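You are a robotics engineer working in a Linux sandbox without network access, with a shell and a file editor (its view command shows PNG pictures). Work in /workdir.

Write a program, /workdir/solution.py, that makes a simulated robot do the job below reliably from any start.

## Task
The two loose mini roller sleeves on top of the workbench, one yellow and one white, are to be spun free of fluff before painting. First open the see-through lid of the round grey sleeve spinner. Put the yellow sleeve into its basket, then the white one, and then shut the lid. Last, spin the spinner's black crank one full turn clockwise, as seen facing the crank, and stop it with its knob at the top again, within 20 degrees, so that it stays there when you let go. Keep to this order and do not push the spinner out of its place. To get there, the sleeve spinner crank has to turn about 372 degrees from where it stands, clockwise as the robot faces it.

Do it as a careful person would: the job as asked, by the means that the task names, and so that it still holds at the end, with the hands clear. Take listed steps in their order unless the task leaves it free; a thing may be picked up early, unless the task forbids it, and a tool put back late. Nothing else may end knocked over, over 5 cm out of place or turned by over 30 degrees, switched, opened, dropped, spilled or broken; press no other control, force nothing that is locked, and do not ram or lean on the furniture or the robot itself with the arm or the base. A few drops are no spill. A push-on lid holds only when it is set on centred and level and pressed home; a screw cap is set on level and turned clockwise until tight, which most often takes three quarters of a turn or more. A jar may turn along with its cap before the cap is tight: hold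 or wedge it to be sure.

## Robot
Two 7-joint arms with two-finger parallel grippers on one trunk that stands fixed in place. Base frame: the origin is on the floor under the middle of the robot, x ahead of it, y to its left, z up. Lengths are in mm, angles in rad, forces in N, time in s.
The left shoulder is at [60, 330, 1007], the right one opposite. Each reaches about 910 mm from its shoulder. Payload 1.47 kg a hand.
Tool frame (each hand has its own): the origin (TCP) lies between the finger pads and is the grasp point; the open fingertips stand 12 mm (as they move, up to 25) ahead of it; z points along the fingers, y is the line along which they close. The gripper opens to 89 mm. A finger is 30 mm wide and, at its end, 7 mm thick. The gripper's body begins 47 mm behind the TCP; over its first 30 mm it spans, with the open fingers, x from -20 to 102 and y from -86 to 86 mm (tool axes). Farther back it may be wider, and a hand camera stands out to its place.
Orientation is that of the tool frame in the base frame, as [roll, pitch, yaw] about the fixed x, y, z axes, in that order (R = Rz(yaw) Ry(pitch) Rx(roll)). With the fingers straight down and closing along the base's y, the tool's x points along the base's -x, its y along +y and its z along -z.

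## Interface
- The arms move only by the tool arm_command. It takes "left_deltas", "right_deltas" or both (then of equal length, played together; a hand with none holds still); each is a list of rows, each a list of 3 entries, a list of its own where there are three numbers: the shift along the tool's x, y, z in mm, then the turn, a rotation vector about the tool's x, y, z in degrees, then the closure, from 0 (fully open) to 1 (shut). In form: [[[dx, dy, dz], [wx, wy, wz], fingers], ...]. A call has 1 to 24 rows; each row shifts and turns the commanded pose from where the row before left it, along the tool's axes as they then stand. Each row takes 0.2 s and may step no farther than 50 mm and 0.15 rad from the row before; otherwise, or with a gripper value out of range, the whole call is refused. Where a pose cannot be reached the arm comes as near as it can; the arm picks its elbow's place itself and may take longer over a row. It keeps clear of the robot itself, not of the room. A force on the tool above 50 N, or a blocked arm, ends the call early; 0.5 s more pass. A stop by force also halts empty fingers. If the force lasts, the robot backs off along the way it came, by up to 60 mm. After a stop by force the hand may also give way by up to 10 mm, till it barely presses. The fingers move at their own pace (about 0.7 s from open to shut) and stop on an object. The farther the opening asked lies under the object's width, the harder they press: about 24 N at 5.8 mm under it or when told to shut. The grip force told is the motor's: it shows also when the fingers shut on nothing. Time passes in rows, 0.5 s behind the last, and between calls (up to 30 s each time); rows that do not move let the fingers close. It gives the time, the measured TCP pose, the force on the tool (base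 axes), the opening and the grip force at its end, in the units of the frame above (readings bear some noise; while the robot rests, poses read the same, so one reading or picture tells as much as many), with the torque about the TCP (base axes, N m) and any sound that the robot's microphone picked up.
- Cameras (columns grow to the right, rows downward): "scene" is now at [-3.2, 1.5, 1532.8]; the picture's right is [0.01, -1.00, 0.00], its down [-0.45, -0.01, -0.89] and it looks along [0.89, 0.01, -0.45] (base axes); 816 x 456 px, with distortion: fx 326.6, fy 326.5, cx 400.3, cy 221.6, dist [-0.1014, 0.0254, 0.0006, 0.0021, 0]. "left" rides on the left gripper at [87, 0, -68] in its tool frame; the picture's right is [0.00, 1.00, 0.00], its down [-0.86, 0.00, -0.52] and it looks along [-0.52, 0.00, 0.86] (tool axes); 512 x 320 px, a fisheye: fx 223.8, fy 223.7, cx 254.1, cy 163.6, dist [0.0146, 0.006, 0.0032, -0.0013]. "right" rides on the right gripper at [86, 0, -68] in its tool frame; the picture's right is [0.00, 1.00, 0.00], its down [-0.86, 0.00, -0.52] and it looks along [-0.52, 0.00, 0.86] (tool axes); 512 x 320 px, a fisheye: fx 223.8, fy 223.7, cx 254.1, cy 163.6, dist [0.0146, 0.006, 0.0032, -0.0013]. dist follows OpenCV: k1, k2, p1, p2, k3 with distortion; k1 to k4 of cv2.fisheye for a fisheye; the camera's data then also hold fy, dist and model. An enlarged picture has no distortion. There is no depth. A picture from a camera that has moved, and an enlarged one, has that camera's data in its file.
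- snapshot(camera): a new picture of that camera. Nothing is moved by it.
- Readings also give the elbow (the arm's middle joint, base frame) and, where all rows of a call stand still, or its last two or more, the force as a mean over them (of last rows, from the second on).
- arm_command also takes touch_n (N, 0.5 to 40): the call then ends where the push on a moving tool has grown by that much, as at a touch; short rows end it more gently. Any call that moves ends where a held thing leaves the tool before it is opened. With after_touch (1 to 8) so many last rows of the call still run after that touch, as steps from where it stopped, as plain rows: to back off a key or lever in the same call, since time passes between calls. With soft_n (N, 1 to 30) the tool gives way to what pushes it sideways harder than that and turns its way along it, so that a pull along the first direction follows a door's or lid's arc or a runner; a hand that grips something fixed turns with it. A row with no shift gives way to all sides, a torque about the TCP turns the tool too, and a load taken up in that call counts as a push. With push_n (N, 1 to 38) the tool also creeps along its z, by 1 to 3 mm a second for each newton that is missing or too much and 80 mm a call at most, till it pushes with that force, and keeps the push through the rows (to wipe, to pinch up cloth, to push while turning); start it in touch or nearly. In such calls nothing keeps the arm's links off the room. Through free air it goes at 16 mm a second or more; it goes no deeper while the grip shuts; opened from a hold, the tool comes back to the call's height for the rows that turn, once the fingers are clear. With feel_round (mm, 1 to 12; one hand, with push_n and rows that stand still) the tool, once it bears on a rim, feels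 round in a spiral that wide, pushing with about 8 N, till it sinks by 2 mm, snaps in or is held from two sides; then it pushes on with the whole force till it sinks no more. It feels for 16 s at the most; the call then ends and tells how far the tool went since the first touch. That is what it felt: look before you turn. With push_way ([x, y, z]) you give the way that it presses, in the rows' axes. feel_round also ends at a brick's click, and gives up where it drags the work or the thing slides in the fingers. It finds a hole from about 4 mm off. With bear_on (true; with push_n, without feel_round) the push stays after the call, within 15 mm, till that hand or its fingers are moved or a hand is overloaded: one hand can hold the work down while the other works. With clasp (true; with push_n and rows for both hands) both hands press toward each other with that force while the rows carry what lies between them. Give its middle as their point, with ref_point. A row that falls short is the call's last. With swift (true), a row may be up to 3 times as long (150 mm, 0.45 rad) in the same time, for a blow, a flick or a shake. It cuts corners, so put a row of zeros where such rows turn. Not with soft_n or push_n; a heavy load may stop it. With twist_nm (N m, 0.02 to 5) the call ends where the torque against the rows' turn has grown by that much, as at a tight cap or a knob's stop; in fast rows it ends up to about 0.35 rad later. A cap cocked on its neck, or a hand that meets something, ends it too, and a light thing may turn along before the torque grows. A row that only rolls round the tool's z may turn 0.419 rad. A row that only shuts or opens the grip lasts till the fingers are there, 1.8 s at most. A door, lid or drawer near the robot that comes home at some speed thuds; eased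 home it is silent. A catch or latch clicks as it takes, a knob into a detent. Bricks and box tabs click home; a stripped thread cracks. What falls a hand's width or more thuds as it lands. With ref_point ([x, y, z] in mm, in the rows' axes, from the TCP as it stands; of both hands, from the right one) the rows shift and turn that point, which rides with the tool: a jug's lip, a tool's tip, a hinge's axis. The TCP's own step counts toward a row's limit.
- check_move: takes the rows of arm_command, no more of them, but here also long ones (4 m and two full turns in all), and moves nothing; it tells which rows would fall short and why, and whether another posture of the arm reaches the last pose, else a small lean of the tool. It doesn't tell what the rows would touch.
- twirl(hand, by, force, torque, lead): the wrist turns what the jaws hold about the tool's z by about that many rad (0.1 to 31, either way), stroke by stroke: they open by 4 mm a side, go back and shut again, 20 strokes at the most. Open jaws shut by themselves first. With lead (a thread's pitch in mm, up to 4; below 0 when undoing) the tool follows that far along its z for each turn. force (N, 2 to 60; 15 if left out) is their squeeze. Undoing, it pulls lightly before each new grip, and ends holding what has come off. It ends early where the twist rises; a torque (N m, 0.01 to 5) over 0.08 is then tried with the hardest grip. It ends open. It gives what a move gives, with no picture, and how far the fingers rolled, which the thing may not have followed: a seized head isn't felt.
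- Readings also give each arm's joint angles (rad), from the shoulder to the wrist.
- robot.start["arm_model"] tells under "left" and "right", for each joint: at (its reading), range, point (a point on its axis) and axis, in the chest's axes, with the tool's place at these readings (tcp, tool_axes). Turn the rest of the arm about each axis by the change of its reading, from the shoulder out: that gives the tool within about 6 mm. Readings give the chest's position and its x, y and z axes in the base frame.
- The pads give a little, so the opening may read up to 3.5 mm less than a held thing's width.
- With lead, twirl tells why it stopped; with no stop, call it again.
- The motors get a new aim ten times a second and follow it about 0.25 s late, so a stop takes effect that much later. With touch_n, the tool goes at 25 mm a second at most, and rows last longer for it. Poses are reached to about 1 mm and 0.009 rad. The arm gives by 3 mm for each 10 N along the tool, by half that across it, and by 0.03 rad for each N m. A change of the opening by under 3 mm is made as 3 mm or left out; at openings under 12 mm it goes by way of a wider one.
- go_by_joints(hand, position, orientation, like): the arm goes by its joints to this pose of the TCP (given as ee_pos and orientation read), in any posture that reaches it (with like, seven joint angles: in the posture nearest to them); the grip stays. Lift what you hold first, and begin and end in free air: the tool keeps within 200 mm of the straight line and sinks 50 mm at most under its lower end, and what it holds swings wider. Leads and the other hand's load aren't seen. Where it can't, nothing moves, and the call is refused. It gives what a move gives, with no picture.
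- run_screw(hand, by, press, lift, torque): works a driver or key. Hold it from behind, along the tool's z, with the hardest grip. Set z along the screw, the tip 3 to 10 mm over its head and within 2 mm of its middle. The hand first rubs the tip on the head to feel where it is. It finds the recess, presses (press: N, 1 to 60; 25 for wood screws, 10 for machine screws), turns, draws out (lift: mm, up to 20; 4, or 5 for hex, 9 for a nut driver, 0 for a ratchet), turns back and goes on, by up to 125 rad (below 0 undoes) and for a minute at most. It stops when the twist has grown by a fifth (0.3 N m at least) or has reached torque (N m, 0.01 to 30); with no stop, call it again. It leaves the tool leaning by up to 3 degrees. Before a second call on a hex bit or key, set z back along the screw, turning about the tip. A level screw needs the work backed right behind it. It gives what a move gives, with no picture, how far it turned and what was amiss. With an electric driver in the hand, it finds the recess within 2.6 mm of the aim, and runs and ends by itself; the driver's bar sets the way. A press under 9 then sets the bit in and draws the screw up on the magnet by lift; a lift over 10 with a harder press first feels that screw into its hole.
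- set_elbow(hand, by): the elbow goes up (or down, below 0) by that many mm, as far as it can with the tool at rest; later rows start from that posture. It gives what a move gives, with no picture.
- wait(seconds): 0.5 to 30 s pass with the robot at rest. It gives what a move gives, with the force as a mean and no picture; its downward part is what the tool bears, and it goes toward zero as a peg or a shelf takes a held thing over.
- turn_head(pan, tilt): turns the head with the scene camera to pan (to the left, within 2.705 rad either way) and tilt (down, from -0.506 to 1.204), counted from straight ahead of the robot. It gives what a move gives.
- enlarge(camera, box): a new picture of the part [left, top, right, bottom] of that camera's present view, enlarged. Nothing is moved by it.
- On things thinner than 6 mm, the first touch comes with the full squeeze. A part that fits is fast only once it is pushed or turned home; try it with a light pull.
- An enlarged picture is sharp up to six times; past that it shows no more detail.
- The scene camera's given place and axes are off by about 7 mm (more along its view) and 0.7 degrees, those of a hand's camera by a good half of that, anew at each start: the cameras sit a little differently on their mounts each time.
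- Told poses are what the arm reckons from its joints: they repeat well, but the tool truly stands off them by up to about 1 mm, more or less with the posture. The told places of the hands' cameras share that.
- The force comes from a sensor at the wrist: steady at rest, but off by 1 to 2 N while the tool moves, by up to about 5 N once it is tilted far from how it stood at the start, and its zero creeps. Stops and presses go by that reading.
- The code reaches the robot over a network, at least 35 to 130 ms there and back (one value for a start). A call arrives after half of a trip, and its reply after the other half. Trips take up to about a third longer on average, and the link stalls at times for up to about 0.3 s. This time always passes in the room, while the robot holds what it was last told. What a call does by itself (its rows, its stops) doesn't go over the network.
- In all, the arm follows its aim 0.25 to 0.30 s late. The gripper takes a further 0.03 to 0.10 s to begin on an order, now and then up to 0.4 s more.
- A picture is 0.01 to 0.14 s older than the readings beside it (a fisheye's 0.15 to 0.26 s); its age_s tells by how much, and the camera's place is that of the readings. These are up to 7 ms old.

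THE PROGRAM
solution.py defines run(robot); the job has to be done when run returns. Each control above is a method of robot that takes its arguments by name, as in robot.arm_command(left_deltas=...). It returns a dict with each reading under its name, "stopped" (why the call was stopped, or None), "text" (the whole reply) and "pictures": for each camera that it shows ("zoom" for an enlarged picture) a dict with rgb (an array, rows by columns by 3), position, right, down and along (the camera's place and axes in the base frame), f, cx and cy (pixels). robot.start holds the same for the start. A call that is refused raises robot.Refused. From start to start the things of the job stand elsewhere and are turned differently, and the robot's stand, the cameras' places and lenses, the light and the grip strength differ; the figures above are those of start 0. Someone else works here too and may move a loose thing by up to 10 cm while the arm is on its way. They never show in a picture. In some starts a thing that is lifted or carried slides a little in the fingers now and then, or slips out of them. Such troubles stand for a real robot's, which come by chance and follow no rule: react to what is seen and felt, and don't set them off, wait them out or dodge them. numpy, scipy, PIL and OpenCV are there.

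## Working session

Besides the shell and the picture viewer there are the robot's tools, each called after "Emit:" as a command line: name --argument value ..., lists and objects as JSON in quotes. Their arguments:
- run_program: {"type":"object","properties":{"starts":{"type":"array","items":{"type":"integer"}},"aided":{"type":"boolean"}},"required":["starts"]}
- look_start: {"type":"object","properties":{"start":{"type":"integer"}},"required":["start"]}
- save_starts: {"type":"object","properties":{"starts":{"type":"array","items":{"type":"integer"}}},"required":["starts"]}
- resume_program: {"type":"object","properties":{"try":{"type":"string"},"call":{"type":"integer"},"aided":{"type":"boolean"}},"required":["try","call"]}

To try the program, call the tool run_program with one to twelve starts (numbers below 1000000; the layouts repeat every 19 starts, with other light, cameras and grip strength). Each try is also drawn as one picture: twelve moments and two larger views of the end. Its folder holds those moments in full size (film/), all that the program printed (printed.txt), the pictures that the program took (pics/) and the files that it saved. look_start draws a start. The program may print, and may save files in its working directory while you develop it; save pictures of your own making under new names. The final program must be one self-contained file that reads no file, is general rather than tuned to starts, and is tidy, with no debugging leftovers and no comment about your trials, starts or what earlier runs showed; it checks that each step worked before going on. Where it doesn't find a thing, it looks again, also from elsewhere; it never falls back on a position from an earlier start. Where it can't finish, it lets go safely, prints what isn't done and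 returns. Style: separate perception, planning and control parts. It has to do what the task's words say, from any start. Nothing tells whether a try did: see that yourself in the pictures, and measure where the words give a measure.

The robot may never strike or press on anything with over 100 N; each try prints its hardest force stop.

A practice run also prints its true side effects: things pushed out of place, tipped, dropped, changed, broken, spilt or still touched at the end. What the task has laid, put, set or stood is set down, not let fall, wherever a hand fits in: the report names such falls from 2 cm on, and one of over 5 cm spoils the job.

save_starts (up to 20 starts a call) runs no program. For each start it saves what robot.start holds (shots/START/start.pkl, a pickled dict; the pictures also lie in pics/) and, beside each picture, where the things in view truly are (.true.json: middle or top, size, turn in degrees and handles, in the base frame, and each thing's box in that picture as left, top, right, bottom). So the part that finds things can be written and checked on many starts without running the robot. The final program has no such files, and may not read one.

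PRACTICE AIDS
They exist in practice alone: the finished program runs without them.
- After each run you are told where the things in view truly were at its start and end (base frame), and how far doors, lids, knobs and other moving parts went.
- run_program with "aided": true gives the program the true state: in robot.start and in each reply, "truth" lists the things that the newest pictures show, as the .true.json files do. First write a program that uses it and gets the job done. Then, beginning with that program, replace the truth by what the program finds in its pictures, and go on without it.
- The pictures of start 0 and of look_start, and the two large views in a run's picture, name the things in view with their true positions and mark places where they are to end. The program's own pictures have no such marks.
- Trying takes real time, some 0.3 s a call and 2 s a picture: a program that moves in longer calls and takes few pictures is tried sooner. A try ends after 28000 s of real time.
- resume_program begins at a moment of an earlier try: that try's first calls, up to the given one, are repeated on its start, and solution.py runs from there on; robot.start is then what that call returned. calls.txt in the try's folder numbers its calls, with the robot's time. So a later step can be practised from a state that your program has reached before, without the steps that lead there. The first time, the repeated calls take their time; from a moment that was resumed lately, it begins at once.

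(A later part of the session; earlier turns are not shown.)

```bash
cd /workdir && cat src/40_control.py src/50_job.py
```

```text
# ======================================================================================================
# Control
# ======================================================================================================

MOST_ROWS = 24
SQUEEZED_SLEEVE = 10.0
LONGEST_LEG = np.array([0.55, 0.55, 0.65, 0.65, 0.8, 0.8, 1.1])


class Arm:
    """Moves one arm and its fingers. Every move starts from the measured pose."""

    def __init__(self, robot, side, chain):
        self.robot, self.side, self.chain = robot, side, chain
        self.read(robot.start)
        self.opening = self.width
        self.load = None  # the held sleeve, in the tool frame

    def read(self, reply):
        self.place = np.array(reply[f"{self.side}_ee_pos"], float)
        self.axes = Rotation.from_euler("xyz", reply[f"{self.side}_orientation"]).as_matrix()
        self.joints = np.array(reply[f"{self.side}_joint angles"], float)
        self.width = reply[f"{self.side}_grip_width"]
        self.stopped = reply["stopped"]

    @property
    def pose(self):
        return Waypoint(self.place, self.axes, self.width)

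    def rest(self):
        self.read(self.robot.wait(seconds=0.5))

    def rows(self, path, step, swing, opening):
        """Rows through the waypoints, with their openings unless one is given for all."""
        points = [Waypoint(self.place, self.axes, self.opening)]
        for waypoint in path:
            last = points[-1]
            count = ceil(max(np.linalg.norm(waypoint.place - last.place) / step,
                             np.linalg.norm(turn_between(last.axes, waypoint.axes)) / swing, 1))
            points += [between(last, waypoint, (index + 1) / count) for index in range(count)]
        return [[(a.axes.T @ (b.place - a.place)).tolist(), np.degrees(turn_between(a.axes, b.axes)).tolist(),
                 float(np.clip(1 - (b.opening if opening is None else opening) / FULL_OPENING, 0, 1))]
                for a, b in zip(points, points[1:])]

    def can_follow(self, path):
        rows = self.rows(path, np.inf, np.inf, self.opening)
        return "every row is in reach" in self.robot.check_move(**{f"{self.side}_deltas": rows})["text"]

    def follow(self, path, step=25.0, swing=0.1, opening=None, touch=None):
        """Runs through the waypoints, and tells whether it got to the last one. A load stays gripped."""
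        opening = 0.0 if self.load else opening
        rows = self.rows(path, step, swing, opening)
        guard = {"touch_n": touch} if touch else {}
        for first in range(0, len(rows), MOST_ROWS):
            self.read(self.robot.arm_command(**{f"{self.side}_deltas": rows[first:first + MOST_ROWS]}, **guard))
            if self.stopped:
                self.opening = self.width if opening is None else opening
                return False
        self.opening = path[-1].opening if opening is None else opening
        return (np.linalg.norm(path[-1].place - self.place) < 5
                and np.linalg.norm(turn_between(self.axes, path[-1].axes)) < 0.05)

    def grip(self, opening):
        """Drives the fingers to an opening, and tells the one at which they stand."""
        self.follow([self.pose] * 2, opening=opening)
        return self.width

    def release(self, opening):
        self.load = None
        self.grip(opening)

    def holds(self):
        """Feels whether the load is between the fingers; they open if it is not."""
        if self.load and self.grip(0.0) < SQUEEZED_SLEEVE:
            self.release(SLEEVE_RELEASE)
        return self.load is not None

    def back_off(self, distance):
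        self.follow([backed_off(self.pose, distance)], opening=self.opening)

    def glide(self, postures):
        """Takes the tool along straight lines through its poses at the postures."""
        poses = zip(*self.chain.pose(postures))
        self.follow([Waypoint(*pose, self.opening) for pose in poses], 30, 0.12, self.opening)
        self.check_unhindered()

    def travel(self, postures):
        """Goes through the postures by the joints, in short legs, and tells whether the arm kept to them."""
        for goal in postures:
            count = ceil((np.abs(goal - self.joints) / LONGEST_LEG).max() + 1e-6)
            for joints in np.linspace(self.joints, goal, count + 1)[1:]:
                self.go_to_posture(joints)
                if np.abs(self.joints - joints).max() > 0.7:
                    return False
        return True

    def go_to_posture(self, joints):
        place, axes = (part[0] for part in self.chain.pose(joints))
        try:
            self.read(self.robot.go_by_joints(hand=self.side, position=place.tolist(), like=joints.tolist(),
                                              orientation=Rotation.from_matrix(axes).as_euler("xyz").tolist()))
            self.check_unhindered()
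        except self.robot.Refused:
            self.glide(np.linspace(self.joints, joints, 5)[1:])

    def check_unhindered(self):
        if self.stopped:
            raise Trouble(f"the {self.side} arm was stopped on its way: {self.stopped}")
# ======================================================================================================
# The job
# ======================================================================================================

MOST_ATTEMPTS, MOST_TROUBLES, MOST_ROUTES = 14, 5, 5
SURVEY_ANGLES = np.radians([(-35, 55, -45), (35, 55, 45), (0, 35, 0)])
SEARCH_PLACES = [(-60, 300, 0), (200, 280, 0), (-220, 0, 0), (-60, -300, 0), (-60, 560, 0), (260, 0, 0), (200, -280, 0)]
FULL_TURN, CRANK_TOLERANCE = 2 * pi, radians(10)
OPEN_TOLERANCE, SHUT_TOLERANCE = radians(9), radians(1.5)


class Job:
    """Each step is an attempt that looks first. It tells that its step is done, or else works toward that."""

    def __init__(self, robot):
        self.robot = robot
        self.planner = Planner(robot.start)
        self.arms = {side: Arm(robot, side, self.planner.chains[side]) for side in SIDES}
        self.eyes = Eyes(robot)
        self.spinner = None
        self.on_bench, self.in_basket = {}, {}  # sleeves by colour; those in the basket in the spinner's frame
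        self.lifted = set()
        self.crank_near = 0.0

    def steps(self):
        return [("finding the spinner", self.survey),
                ("opening the lid", partial(self.swing_lid, LID_OPEN)),
                ("putting the yellow sleeve in", partial(self.put_in, "yellow")),
                ("putting the white sleeve in", partial(self.put_in, "white")),
                ("shutting the lid", partial(self.swing_lid, 0.0)),
                ("turning the crank", self.turn_crank)]

    def persist(self, attempt):
        self.planner.tried.clear()
        troubles = 0
        for _ in range(MOST_ATTEMPTS):
            try:
                if attempt():
                    return
            except (Trouble, self.robot.Refused):
                troubles += 1
                if troubles == MOST_TROUBLES:
                    raise
        raise Trouble("the attempts did not lead to it")

    def let_go(self):
        """Stands a held sleeve on the bench, opens the hands and takes them out of the way."""
        for arm in self.arms.values():
            with suppress(Trouble, self.robot.Refused):
                if arm.holds():
                    self.stand(arm, self.plan_bench(arm, arm.load))
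            with suppress(Trouble, self.robot.Refused):
                arm.release(max(arm.width, SLEEVE_RELEASE))
                if self.spinner:
                    self.move(arm, PARKED)

    # ---- getting about

    def room(self, without=None):
        sleeves = [sleeve for colour, sleeve in self.on_bench.items() if colour != without]
        sleeves += [sleeve.out_of(self.spinner.origin, self.spinner.axes) for sleeve in self.in_basket.values()]
        return Room(self.spinner, tuple(sleeves))

    def best_plan(self, options_for, room, sides=SIDES):
        """The cheapest plan of one of the arms, or None; options_for gives the options of an arm."""
        plans = [self.planner.choose(side, options_for(self.arms[side]), room, self.arms[side].joints) for side in sides]
        return min(filter(None, plans), key=lambda plan: plan.cost, default=None)

    def move(self, arm, goal):
        """Withdraws along a straight line, crosses over by the joints, and comes in along a straight line."""
        if np.abs(goal - arm.joints).max() < 0.2:
            return
        setting = (self.room(), arm.width, arm.load)
        way_out, way_in = (self.planner.lobby(arm.side, joints, *setting) for joints in (arm.joints, goal))
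        if np.abs(way_out - arm.joints).max() > 0.01:
            arm.glide(way_out)
        if not any(arm.travel(self.planner.route(arm.side, arm.joints, way_in, *setting)) for _ in range(MOST_ROUTES)):
            raise Trouble(f"the {arm.side} arm does not keep to its way")
        if np.abs(way_in - goal).max() > 0.01:
            arm.glide(goal)

    def go_to_start(self, plan):
        """Parks the other arm and takes the plan's arm to the plan's first waypoint."""
        self.planner.tried.append(plan.path[-1].place)
        arm = self.arms[plan.side]
        self.move(self.arms[other_side(plan.side)], PARKED)
        self.move(arm, plan.joints[0])
        arm.follow(plan.path[:1])
        return arm

    # ---- looking

    def look_from(self, target, distance, angles, sides=SIDES):
        """Brings a hand's camera to face a target, and gives its arm, or None if none gets there."""
        room = self.room()
        options = look_options(room, target, distance, *angles)
        plan = self.best_plan(lambda arm: options, room, sides)
        return plan and self.go_to_start(plan)

    def survey(self):
        """Finds the spinner, then sees it from several sides, which also shows how the cameras sit."""
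        for arm in self.arms.values():
            self.move(arm, PARKED) if self.spinner else arm.travel([PARKED])
        self.spinner = self.eyes.find_spinner()
        self.note_standing_sleeves()
        views = [self.eyes.close_view(self.spinner)]
        for side, angles in product(SIDES, SURVEY_ANGLES + X * self.spinner.yaw):
            arm = self.look_from(self.spinner.origin + Z * 110, 400, angles, [side])
            if arm:
                views.append(self.eyes.close_view(self.spinner, arm))
        self.spinner = self.eyes.calibrate(views, self.spinner)
        return True

    def note_standing_sleeves(self):
        """Gives the colours that were seen. The other sleeves stay in the way where they were seen last."""
        found = {c: self.eyes.standing_sleeve(c, self.spinner) for c in COLOURS if c not in self.in_basket}
        found = {colour: sleeve for colour, sleeve in found.items() if sleeve}
        self.on_bench.update(found)
        return set(found)

    def overlook(self):
        """Clears the view and takes stock with the scene camera. Gives the colours that stand on the bench."""
        for arm in self.arms.values():
            self.move(arm, PARKED)
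        self.spinner = self.eyes.track_spinner(self.spinner)
        return self.note_standing_sleeves()

    def note_in_basket(self, arm, colour):
        sleeve = self.eyes.sleeve_in_basket(arm, colour, self.spinner)
        if sleeve:
            self.in_basket[colour] = sleeve.into(self.spinner.origin, self.spinner.axes)
            self.on_bench.pop(colour, None)
        return sleeve is not None

    def search(self, colour):
        """Looks from above with a hand's camera for a sleeve that the scene camera does not show."""
        def look_down_on(target, distance):
            return self.look_from(target, distance, (heading_of(target), radians(70), 0.0))

        if colour in self.lifted and colour not in self.on_bench:
            arm = look_down_on(self.spinner.origin + Z * BASKET_FLOOR, 330)
            if arm and self.note_in_basket(arm, colour):
                return
        last_seen = [self.on_bench[colour].centre] if colour in self.on_bench else []
        for target in (*last_seen, *self.eyes.places_to_search(colour, self.spinner),
                       *self.spinner.to_base(SEARCH_PLACES)):
            arm = look_down_on(target, 360)
            sleeve = arm and self.eyes.sleeve_on_bench(arm, colour, self.spinner, target)
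            if sleeve:
                self.on_bench[colour] = sleeve
                return
        raise Trouble(f"the {colour} sleeve is nowhere to be seen")

    # ---- the lid

    def lid_is_at(self, goal):
        return abs(self.spinner.lid - goal) < (OPEN_TOLERANCE if goal else SHUT_TOLERANCE)

    def swing_lid(self, goal):
        self.overlook()
        if self.lid_is_at(goal):
            return True
        room = self.room()
        options = lid_options(room, goal)
        plan = self.best_plan(lambda arm: options, replace(room, with_lid=False))
        if plan is None:
            raise Trouble("the lid is out of reach")
        arm = self.go_to_start(plan)
        stand_off, first, *arc, _ = plan.path
        if not (self.eyes.spinner_in_place(arm, self.spinner) and arm.can_follow([stand_off, first, *arc])):
            return False
        if arm.follow([first], opening=TAB_CLEAR, touch=8):
            arm.grip(TAB_FORK)
            if arm.follow(arc, step=15, swing=0.06) and goal == 0:
                arm.follow([lid_waypoint(self.spinner, plan.detail, radians(-2.5))], step=2, touch=5)
                arm.follow(arc[-1:])
            self.spinner = replace(self.spinner, lid=lid_at(self.spinner, arm.pose))
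        arm.grip(TAB_CLEAR)
        arm.back_off(75)
        return False

    # ---- the sleeves

    def put_in(self, colour):
        if colour in self.in_basket:
            return True
        arm = next((arm for arm in self.arms.values() if arm.holds()), None)
        standing = self.overlook()
        if arm is None:
            if not self.lid_is_at(LID_OPEN):
                self.swing_lid(LID_OPEN)
                return False
            if colour not in standing:
                self.search(colour)
            if colour in self.in_basket:
                return True
            arm = self.pick(colour)
        if arm is None:
            return False
        plan = self.plan_basket(arm, arm.load)
        if plan:
            return self.stand(arm, plan) and self.note_in_basket(arm, colour)
        plan = self.plan_bench(arm, arm.load)
        if self.stand(arm, plan):
            self.on_bench[colour] = Sleeve(plan.detail.foot + Z * SLEEVE_HALF, Z)
        return False

    def plan_basket(self, arm, load, count=500):
        room = self.room()
        return self.best_plan(lambda _: basket_options(room, load, arm.chain, not self.in_basket, count), room, [arm.side])

    def plan_bench(self, arm, load):
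        room = self.room()
        shoulders = np.array([chain.shoulder for chain in self.planner.chains.values()])
        spots = self.eyes.bare_spots(relay_spots(self.spinner, shoulders))
        return self.best_plan(lambda _: bench_options(room, load, arm.chain, spots), room, [arm.side])

    def plan_pick(self, colour):
        """A plan for a grip that does for the basket, else for one that does for standing the sleeve elsewhere."""
        room, sleeve = self.room(without=colour), self.on_bench[colour]
        for tilts, plan_next in ((BASKET_TILTS, partial(self.plan_basket, count=200)), (BENCH_TILTS, self.plan_bench)):
            def options_for(arm):
                options = []
                for tilt in tilts:
                    picks = pick_options(room, sleeve, arm.chain, tilt)
                    onward = picks and plan_next(arm, held_sleeve(tilt))
                    if onward:
                        options += [pick._replace(cost=pick.cost + onward.cost) for pick in picks]
                return options

            plan = self.best_plan(options_for, room)
            if plan:
                return plan
        raise Trouble(f"the {colour} sleeve is out of reach")

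    def pick(self, colour):
        """Closes in on a sleeve, with a look at each stop, and lifts it. Gives the arm that holds it, or None."""
        plan = self.plan_pick(colour)
        arm, grasp = self.go_to_start(plan), plan.detail
        for stop in (1, 2, 2):
            sleeve = self.eyes.sleeve_ahead(arm, colour, grasp.sleeve, self.spinner)
            if sleeve is None:
                break
            grasp = grasp._replace(sleeve=sleeve)
            if not arm.follow([pick_path(grasp)[stop]], step=15, touch=8):
                break
        else:
            arm.load = held_sleeve(grasp.tilt)
            if arm.holds():
                self.lifted.add(colour)
                del self.on_bench[colour]
                arm.follow(pick_path(grasp)[3:], step=15)
                return arm if arm.holds() else None
        arm.follow(plan.path[:1], opening=arm.opening)
        return None

    def stand(self, arm, plan):
        """Lowers the held sleeve till it is felt to stand, lets go and withdraws. Tells whether it came to that."""
        if plan is None:
            raise Trouble("there is no place to stand the sleeve")
        self.go_to_start(plan)
        if not (arm.holds() and self.eyes.spinner_in_place(arm, self.spinner)):
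            return False
        *descent, down = plan.path[:6]
        if arm.follow(descent[1:], step=15, touch=6):
            arm.follow([down._replace(place=down.place - Z * HOVER)], step=2, touch=3)
        stands = arm.stopped and np.linalg.norm(arm.place - down.place) < SLEEVE_WIDTH + 4
        if not (arm.holds() and stands):
            passed = [waypoint for waypoint in descent[1:] if waypoint.place[2] > arm.place[2]]
            arm.follow([*passed[::-1], descent[0]], step=15, opening=arm.opening)
            return False
        arm.release(SLEEVE_RELEASE)
        arm.follow([backed_off(arm.pose, distance, SLEEVE_RELEASE) for distance in (40, 120)], step=15)
        return True

    # ---- the crank

    def turn_crank(self):
        """Turns the crank by half a turn at a time, as it rests only at the bottom and at the top."""
        self.overlook()
        if self.spinner.lid > 2 * SHUT_TOLERANCE:
            raise Trouble("the lid has come open")
        begin = self.crank_near + wrap(self.spinner.crank - self.crank_near)
        if abs(FULL_TURN - begin) < CRANK_TOLERANCE:
            return True
        end = min(pi * np.floor(begin / pi + 1.3), FULL_TURN)
        whole_turns = FULL_TURN * np.floor((begin + end) / 2 / FULL_TURN)
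        room = self.room()
        options = crank_options(room, begin - whole_turns, end - whole_turns)
        plan = self.best_plan(lambda arm: options, room)
        if plan is None:
            raise Trouble("the crank is out of reach")
        arm = self.go_to_start(plan)
        stand_off, first, *arc, _ = plan.path
        if not (self.eyes.spinner_in_place(arm, self.spinner) and arm.can_follow([stand_off, first, *arc])):
            return False
        if arm.follow([first], opening=stand_off.opening, touch=8):
            self.crank_near = (begin + end) / 2
            arm.grip(first.opening)
            if arm.follow(arc[:-1], step=6, swing=0.12, touch=14):
                arm.follow(arc[-1:], step=2, touch=14)
            arm.rest()
            self.spinner = replace(self.spinner, crank=crank_at(self.spinner, arm.pose))
        arm.grip(arm.opening + KNOB_CLEAR)
        arm.back_off(85)
        return False


def run(robot):
    job = Job(robot)
    steps = job.steps()
    for index, (_, attempt) in enumerate(steps):
        try:
            job.persist(attempt)
        except (Trouble, robot.Refused) as trouble:
            job.let_go()
            print(f"Not done: {', '.join(name for name, _ in steps[index:])}. Reason: {trouble}.")
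            return
    print("Done: both sleeves are in the spinner, its lid is shut and its crank has gone round once.")
```

```bash
cd /workdir && cat src/30_plan.py | head -330
```

```text
# ======================================================================================================
# Planning: room to move in
# ======================================================================================================

def build_hand_balls():
    """Balls that cover a hand: x, y, z, radius, and the share by which each follows its finger."""
    balls = []
    for side in (-1, 1):
        finger = [(x, 3.5, -3.5, 3.5) for x in (-11.5, 0, 11.5)]
        finger += [(x, 5.5, z, 5.5) for x in (-10, 0, 10) for z in (-15, -26, -37)]
        finger += [(x, y, z, 9) for x in (-5, 5) for y, z in ((12, -47), (24, -58))]
        balls += [(x, side * y, z, r, side, 1) for x, y, z, r in finger]
        balls += [(0, side * 43, -72, 9, side * 0.75, 1), (0, side * 52, -72, 9, side * 0.2, 0)]
    body = [(x, y, -55, 8) for x in (-14, 14) for y in (-38, -19, 0, 19, 38)]
    body += [(x, y, -70, 14) for x in (-10, 10) for y in (-34, -11, 11, 34)]
    body += [(0, y, -95, 28) for y in (-20, 0, 20)] + [(0, y, -125, 34) for y in (-10, 10)]
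    body += [(0, 0, z, 40) for z in (-160, -200, -240, -280)] + [(0, 42, -162, 10)]
    body += [(-50, y, z, 8) for y in (-10, 10) for z in (-87, -100, -113)]
    body += [(89, 0, -82, 21), (65, 0, -102, 9), (45, 0, -116, 9)]
    return np.array(balls + [(*ball, 0, 0) for ball in body], float)


HAND_BALLS = build_hand_balls()


def hand_balls(opening):
    """Centres, in the tool frame, of the hand's balls at one opening or at several."""
    opening = np.asarray(opening, float)[..., None]
    x, y, z, _, sideways, forward = HAND_BALLS.T
    return np.stack([x + 0 * opening, y + sideways * opening / 2, z + forward * fingertip_reach(opening)], -1)


def sleeve_balls(sleeve):
    """Centres and radii of balls that cover a sleeve."""
    across = axes_from(sleeve.axis, X if abs(sleeve.axis[0]) < 0.9 else Y)
    rim = level(np.arange(8) * pi / 4) @ across.T * (SLEEVE_RADIUS - 3)
    rims = np.concatenate([rim + sleeve.axis * end * (SLEEVE_HALF - 3) for end in (-1, 1)])
    core = np.linspace(-32, 32, 6)[:, None] * sleeve.axis
    return sleeve.centre + np.concatenate([rims, core]), np.r_[[3.5] * len(rims), [SLEEVE_RADIUS] * len(core)]


@dataclass(frozen=True)
class Room:
    """What a hand has to keep clear of. The part that it works on is left out."""
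    spinner: Spinner
    sleeves: tuple = ()
    with_lid: bool = True
    with_knob: bool = True
    headroom: float = 0.0

    def distance(self, points):
        own = self.spinner.to_own(points)
        radius, height = np.hypot(own[..., 0], own[..., 1]), own[..., 2]
        outside = radius - BAND_RADIUS
        gaps = [height, slab_distance(height - self.headroom, BASE_LOW[0] - 100 - own[..., 0]),
                box_distance(own, BASE_LOW, BASE_HIGH),
                box_distance(own, HINGE_LOW, HINGE_HIGH), slab_distance(outside, height - BASKET_FLOOR),
                rod_distance(own, CRANK_AXIS + X * (CRANK_FRONT + 10), X, CRANK_RADIUS + 10, 10)]
        for inside, top in ((DRUM_INSIDE, DRUM_TOP), (BASKET_INSIDE, BASKET_TOP), (RIB_INSIDE, RIB_TOP)):
            gaps.append(slab_distance(np.maximum(inside - radius, outside), height - top))
        if self.with_lid:
            shut = swing_with_lid(own, -self.spinner.lid)
            gaps += [rod_distance(shut, Z * (LID_TOP - 4), Z, LID_RADIUS, 4), box_distance(shut, TAB_LOW, TAB_HIGH)]
        if self.with_knob:
            middle = knob_place(self.spinner.crank, (KNOB_ROOT + KNOB_END) / 2)
            gaps.append(rod_distance(own, middle, X, KNOB_RADIUS, (KNOB_ROOT - KNOB_END) / 2))
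        gaps += [rod_distance(points, s.centre, s.axis, SLEEVE_RADIUS, SLEEVE_HALF) for s in self.sleeves]
        return np.minimum.reduce(gaps)

    def gap(self, places, axes, centres, radii):
        """Least distance of balls that ride on the tool, for each pose of the tool."""
        points = places[..., None, :] + centres @ np.swapaxes(axes, -1, -2)
        return (self.distance(points) - radii).min(-1)

    def hand_gap(self, path):
        places, axes, openings = (np.array(part) for part in zip(*path))
        return self.gap(places, axes, hand_balls(openings), HAND_BALLS[:, 3]).min()

    def load_gap(self, path, load):
        """Least distance of a held sleeve, which is given in the tool frame."""
        places, axes, _ = (np.array(part) for part in zip(*path))
        return self.gap(places, axes, *sleeve_balls(load)).min()


# ======================================================================================================
# Planning: postures of an arm
# ======================================================================================================

LONGEST_STRETCH = 641.0
WRIST_BEHIND_TCP, WRIST_OFFSET = 247.0, 76.0
NECK_RADIUS, NECK_TOP, HOUSING_OFFSET, HOUSING_RADIUS = 70.0, 1620.0, 65.0, 76.0
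OWN_SHOULDER_RADIUS, OTHER_SHOULDER_RADIUS = 58.0, 76.0
COARSE_HAND = np.array([[0, 0, -20, 55], [0, 0, -90, 55], [0, 0, -170, 45], [0, 0, -260, 45], [89, 0, -82, 25],
                        [-45, 0, -100, 20]])
PARKED = np.array([0.35, -1.0, -0.55, 1.45, -0.5, 2.4, -1.2])  # out to the side, clear of the scene camera's view


class Chain:
    """An arm's kinematics, for many sets of joint angles at once."""

    def __init__(self, start, side):
        model = start["arm_model"][side]
        self.chest, chest_axes = np.array(start["chest position"], float), np.array(start["chest axes"], float)
        self.home = np.array(model["at"], float)
        self.low, self.high = np.array(model["range"], float).T
        self.points = np.array(model["point"]) @ chest_axes + self.chest
        self.pivots = unit(np.array(model["axis"]) @ chest_axes)
        self.tcp = np.array(model["tcp"]) @ chest_axes + self.chest
        tool = np.array(model["tool_axes"]) @ chest_axes
        self.tool = axes_from(tool[2], tool[0])
        self.crosses = np.cross(np.eye(3), self.pivots[:, None])
        self.shoulder = self.points[1]
        self.ball_links, self.ball_points, self.ball_radii = self.build_balls()

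    def build_balls(self):
        """Balls that cover the links; the elbow's comes first and the wrist's second."""
        shoulder, upper, elbow, wrist = self.points[1:5]
        forearm = self.pivots[4] * (self.pivots[4] @ (elbow - wrist))
        balls = [(2, elbow, 95), (4, wrist, 55), (2, (shoulder + upper) / 2, 75), (2, upper, 75)]
        balls += [(3, wrist + share * forearm, 62) for share in (0.4, 0.6, 0.8, 1.0)]
        balls += [(4, wrist + share * forearm + side * self.pivots[5], 48)
                  for share in (0, 0.2) for side in (-45, 45)]
        return (np.array(part) for part in zip(*balls))

    def links(self, joints):
        """Rotation and shift of each link from where it lies at the home posture."""
        angles = np.reshape(joints, (-1, 7)) - self.home
        rotation, shift, rotations, shifts = np.eye(3), 0.0, [], []
        for angle, cross, point in zip(angles.T[..., None, None], self.crosses, self.points):
            turned = rotation @ (np.eye(3) + np.sin(angle) * cross + (1 - np.cos(angle)) * (cross @ cross))
            shift, rotation = shift + (rotation - turned) @ point, turned
            rotations.append(rotation)
            shifts.append(shift)
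        return np.stack(rotations, 1), np.stack(shifts, 1)

    def pose(self, joints):
        rotations, shifts = self.links(joints)
        return rotations[:, 6] @ self.tcp + shifts[:, 6], rotations[:, 6] @ self.tool

    def balls(self, joints):
        rotations, shifts = self.links(joints)
        return np.einsum("nkab,kb->nka", rotations[:, self.ball_links], self.ball_points) + shifts[:, self.ball_links]

    def pose_and_jacobian(self, joints):
        """The Jacobian comes transposed, with shifts in units of 300 mm."""
        rotations, shifts = self.links(joints)
        place = rotations[:, 6] @ self.tcp + shifts[:, 6]
        pivots = np.einsum("njab,jb->nja", rotations, self.pivots)
        points = np.einsum("njab,jb->nja", rotations, self.points) + shifts
        jacobian = np.concatenate([np.cross(pivots, place[:, None] - points) / 300, pivots], 2)
        return place, rotations[:, 6] @ self.tool, jacobian

    def solve(self, places, axes, joints, steps, shy=0.0):
        """Joint angles near the given ones that reach the poses, and which do. Shy ones leave their limits."""
        middle, half = (self.low + self.high) / 2, (self.high - self.low) / 2
        for step in range(steps + 1):
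            place, tool, jacobian = self.pose_and_jacobian(joints)
            error = np.concatenate([(places - place) / 300,
                                    Rotation.from_matrix(axes @ np.swapaxes(tool, 1, 2)).as_rotvec()], 1)
            if step == steps:
                return joints, np.linalg.norm(error, axis=1) < 0.004
            drift = -shy * (step < steps - 5) * ((joints - middle) / half) ** 5
            wanted = error - np.einsum("nja,nj->na", jacobian, drift)
            damped = np.swapaxes(jacobian, 1, 2) @ jacobian + 5e-4 * np.eye(6)
            change = drift + (jacobian @ np.linalg.solve(damped, wanted[..., None]))[..., 0]
            change /= np.maximum(1, np.abs(change).max(1, keepdims=True) / 0.5)
            joints = np.clip(joints + change, self.low, self.high)

    def stretch(self, path):
        """The least length from shoulder to wrist that the farthest waypoint calls for."""
        places, axes, _ = (np.array(part) for part in zip(*path))
        offset = places - WRIST_BEHIND_TCP * axes[:, :, 2] - self.shoulder
        along = np.einsum("nk,nk->n", offset, axes[:, :, 2])
        across = np.sqrt(np.maximum((offset ** 2).sum(1) - along ** 2, 0))
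        return np.hypot(along, across - WRIST_OFFSET).max()

    def housing(self, joints):
        """Where the motor that stands out of the shoulder is."""
        return self.shoulder + self.links(joints)[0][:, 0] @ self.pivots[1] * HOUSING_OFFSET * self.pivots[0, 2]


SAFE_GAP, HEADROOM, HINDMOST = 35.0, 130.0, -70.0
STRAYS = np.concatenate([level(np.arange(count) * 2 * pi / count) * radius - Z * 50
                         for count, radius in ((1, 0), (7, 50), (13, 95), (19, 140))])
Plan = namedtuple("Plan", "cost side path joints detail")
Option = namedtuple("Option", "cost path detail", defaults=(None,))


class Planner:
    """Chooses an arm and a posture for a path of the tool, and finds a way there. The other arm is parked."""

    def __init__(self, start):
        self.chains = {side: Chain(start, side) for side in SIDES}
        self.random = np.random.default_rng(0)
        self.tried = []  # where the paths that were tried for the present step end

    def body_gap(self, side, joints):
        """Least distance of an arm's forearm and hand from the rest of the robot."""
        chain, other = self.chains[side], self.chains[other_side(side)]
        place, axes = chain.pose(joints)
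        outer = chain.ball_links >= 3
        hand = place[:, None] + COARSE_HAND[:, :3] @ np.swapaxes(axes, 1, 2)
        points = np.concatenate([chain.balls(joints)[:, outer], hand], 1)
        radii = np.r_[chain.ball_radii[outer], COARSE_HAND[:, 3]]
        gaps = [rod_distance(points, shoulder * [1, 1, 0], Z, radius, shoulder[2] + 70) for shoulder, radius
                in ((chain.shoulder, OWN_SHOULDER_RADIUS), (other.shoulder, OTHER_SHOULDER_RADIUS))]
        gaps.append(rod_distance(points, chain.chest * [1, 1, 0], Z, NECK_RADIUS, NECK_TOP))
        balls = [*zip(other.balls(PARKED)[0], other.ball_radii), (other.housing(PARKED), HOUSING_RADIUS),
                 (chain.housing(joints)[:, None], HOUSING_RADIUS)]
        gaps += [np.linalg.norm(points - centre, axis=-1) - radius for centre, radius in balls]
        return (np.minimum.reduce(gaps) - radii).min(1)

    def posture_cost(self, side, joints, room):
        """Grows near joint limits, obstacles and singular postures and with a low elbow; infinite where unfit."""
        chain = self.chains[side]
        balls = chain.balls(joints)
        margin = np.minimum(joints - chain.low, chain.high - joints).min(1)
        gap = np.minimum((room.distance(balls) - chain.ball_radii).min(1), self.body_gap(side, joints))
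        stretch = np.linalg.norm(balls[:, 1] - chain.shoulder, axis=1)
        elbow = balls[:, 0, 2] - chain.shoulder[2]
        agility = np.linalg.svd(chain.pose_and_jacobian(joints)[2], compute_uv=False)[:, -1]
        cost = (3 * np.maximum(0.45 - margin, 0) + np.maximum(50 - gap, 0) / 50 + np.maximum(130 - elbow, 0) / 150
                + np.maximum(stretch - 615, 0) / 40 + 4 * np.maximum(0.2 - agility, 0))
        return np.where((margin > 0.1) & (gap > 5) & (stretch < LONGEST_STRETCH + 2), cost, np.inf)

    def choose(self, side, options, room, now, batch=16):
        """The cheapest plan among options with paths of equal length, or None. What was tried costs more."""
        def staleness(path):
            return sum(np.exp(-np.linalg.norm(path[-1].place - place) / 25) for place in self.tried)

        options = sorted((o._replace(cost=o.cost + staleness(o.path)) for o in options
                          if self.chains[side].stretch(o.path) < LONGEST_STRETCH), key=lambda o: o.cost)
        best = None
        for first in range(0, len(options), batch):
            if best and best.cost < options[first].cost + 0.6 + 0.01 * first:
                break
            plan = self.choose_among(side, options[first:first + batch], room, now)
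            if plan and (best is None or plan.cost < best.cost):
                best = plan
        return best

    def choose_among(self, side, options, room, now, seeds=40):
        chain = self.chains[side]
        owner = np.repeat(np.arange(len(options)), seeds)
        places = np.array([[w.place for w in o.path] for o in options])
        axes = np.array([[w.axes for w in o.path] for o in options])
        joints = self.random.uniform([0, -1.2, -1.2, 0.8, -2.6, -1.2, -2.8], [0, 0.8, 1.2, 2.4, 2.6, 2.2, 2.8],
                                     (len(owner), 7))
        bearing = np.array([heading_of(p - chain.shoulder) for p in places[:, 0]])
        joints[:, 0] = bearing[owner] * chain.pivots[0, 2] + self.random.normal(0, 0.7, len(owner))
        joints[::seeds] = now
        joints, reached = chain.solve(places[owner, 0], axes[owner, 0], joints, 45, shy=0.2)
        tracks, worst = joints[:, None], np.zeros(len(owner))
        for index in range(places.shape[1]):
            if index:
                joints, reached = chain.solve(places[owner, index], axes[owner, index], tracks[:, -1], 8)
                reached &= np.abs(joints - tracks[:, -1]).max(1) < 1.0
                tracks = np.concatenate([tracks, joints[:, None]], 1)
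            worst = np.maximum(worst, self.posture_cost(side, joints, room))
            fit = reached & np.isfinite(worst)
            if not fit.any():
                return None
            owner, tracks, worst = owner[fit], tracks[fit], worst[fit]
        cost = (np.array([o.cost for o in options])[owner] + worst + 0.04 * np.abs(tracks[:, 0] - now).sum(1)
                + 0.03 * np.abs(np.diff(tracks[..., :6], axis=1)).sum((1, 2)))
        best = int(np.argmin(cost))
        option = options[owner[best]]
        return Plan(cost[best], side, option.path, tracks[best], option.detail)

    def free_gap(self, side, joints, room, opening, load):
        """Least distance of arm, hand and load from the room and the robot, for each posture."""
        chain = self.chains[side]
        place, axes = chain.pose(joints)
        gaps = [(room.distance(chain.balls(joints)) - chain.ball_radii).min(1), self.body_gap(side, joints) + 15,
                room.gap(place, axes, hand_balls(opening), HAND_BALLS[:, 3])]
        if load is not None:
            gaps.append(room.gap(place, axes, *sleeve_balls(load)))
        return np.minimum.reduce(gaps)

    def leeway(self, side, joints, room, opening, load):
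        """The gap that is left, high over the bench, if a move by the joints strays as far as it may."""
        place = self.chains[side].pose(joints)[0]
        return np.minimum.reduce([self.free_gap(side, joints, replace(room, headroom=HEADROOM), opening, load),
                                  room.distance(place[:, None] + STRAYS).min(1), place[:, 0] - HINDMOST])

    def lobby(self, side, joints, room, opening, load):
        """A posture with leeway that the tool withdraws to along a straight line; with a load, rather upward."""
        chain = self.chains[side]
        place, axes = chain.pose(joints)
        ways = np.array([Z] + [level(heading) * cos(rise) + Z * sin(rise)
                               for heading, rise in product(np.arange(12) * pi / 6, (0.2, 0.6, 1.1))])
        joints = np.tile(joints, (len(ways), 1))
        first_gap = self.free_gap(side, joints[:1], room, opening, load)[0]
        best = (np.inf, joints[0])
        for distance in range(0, 450, 20):
            joints, fit = chain.solve(place + ways * distance, axes, joints, 6)
            fit &= self.free_gap(side, joints, room, opening, load) > min(first_gap - 6 + distance / 12, SAFE_GAP)
            if not fit.any():
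                break
            ways, joints = ways[fit], joints[fit]
            cost = (distance / 250 + (load is not None) * distance * np.hypot(*ways.T[:2]) / 150
                    + np.minimum(self.posture_cost(side, joints, room), 10) / 3
                    + np.maximum(SAFE_GAP + 10 - self.leeway(side, joints, room, opening, load), 0) / 12)
            best = min(best, (cost.min(), joints[cost.argmin()]), key=lambda pair: pair[0])
        return best[1]

    def route(self, side, now, goal, room, opening, load):
        """Postures with leeway to pass on straight lines in joint space, ending with the goal."""
        chain, ends = self.chains[side], np.array([now, goal])
        need_at_ends = self.leeway(side, ends, room, opening, load) - 8

        def advance(a, b):
            """The last free posture on the line from a to b, and whether that is b."""
            line = np.linspace(a, b, int(np.abs(b - a).max() / 0.05) + 3)
            need = np.minimum(need_at_ends + 45 * np.abs(line[:, None] - ends).max(2), SAFE_GAP).min(1)
            free = self.leeway(side, line, room, opening, load) >= need
            return (b, True) if free.all() else (line[int(0.7 * np.argmin(free))], False)

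        def grow(tree, target):
            branch = min(tree, key=lambda way: np.linalg.norm(way[-1] - target))
            end, arrived = advance(branch[-1], target)
            tree.append(branch + [end])
            return arrived

        def straighten(way):
            for index in range(len(way) - 1, 1, -1):
                if advance(way[0], way[index])[1]:
                    return [way[index], *straighten(way[index:])]
            return way[1:2] and [way[1], *straighten(way[1:])]
```

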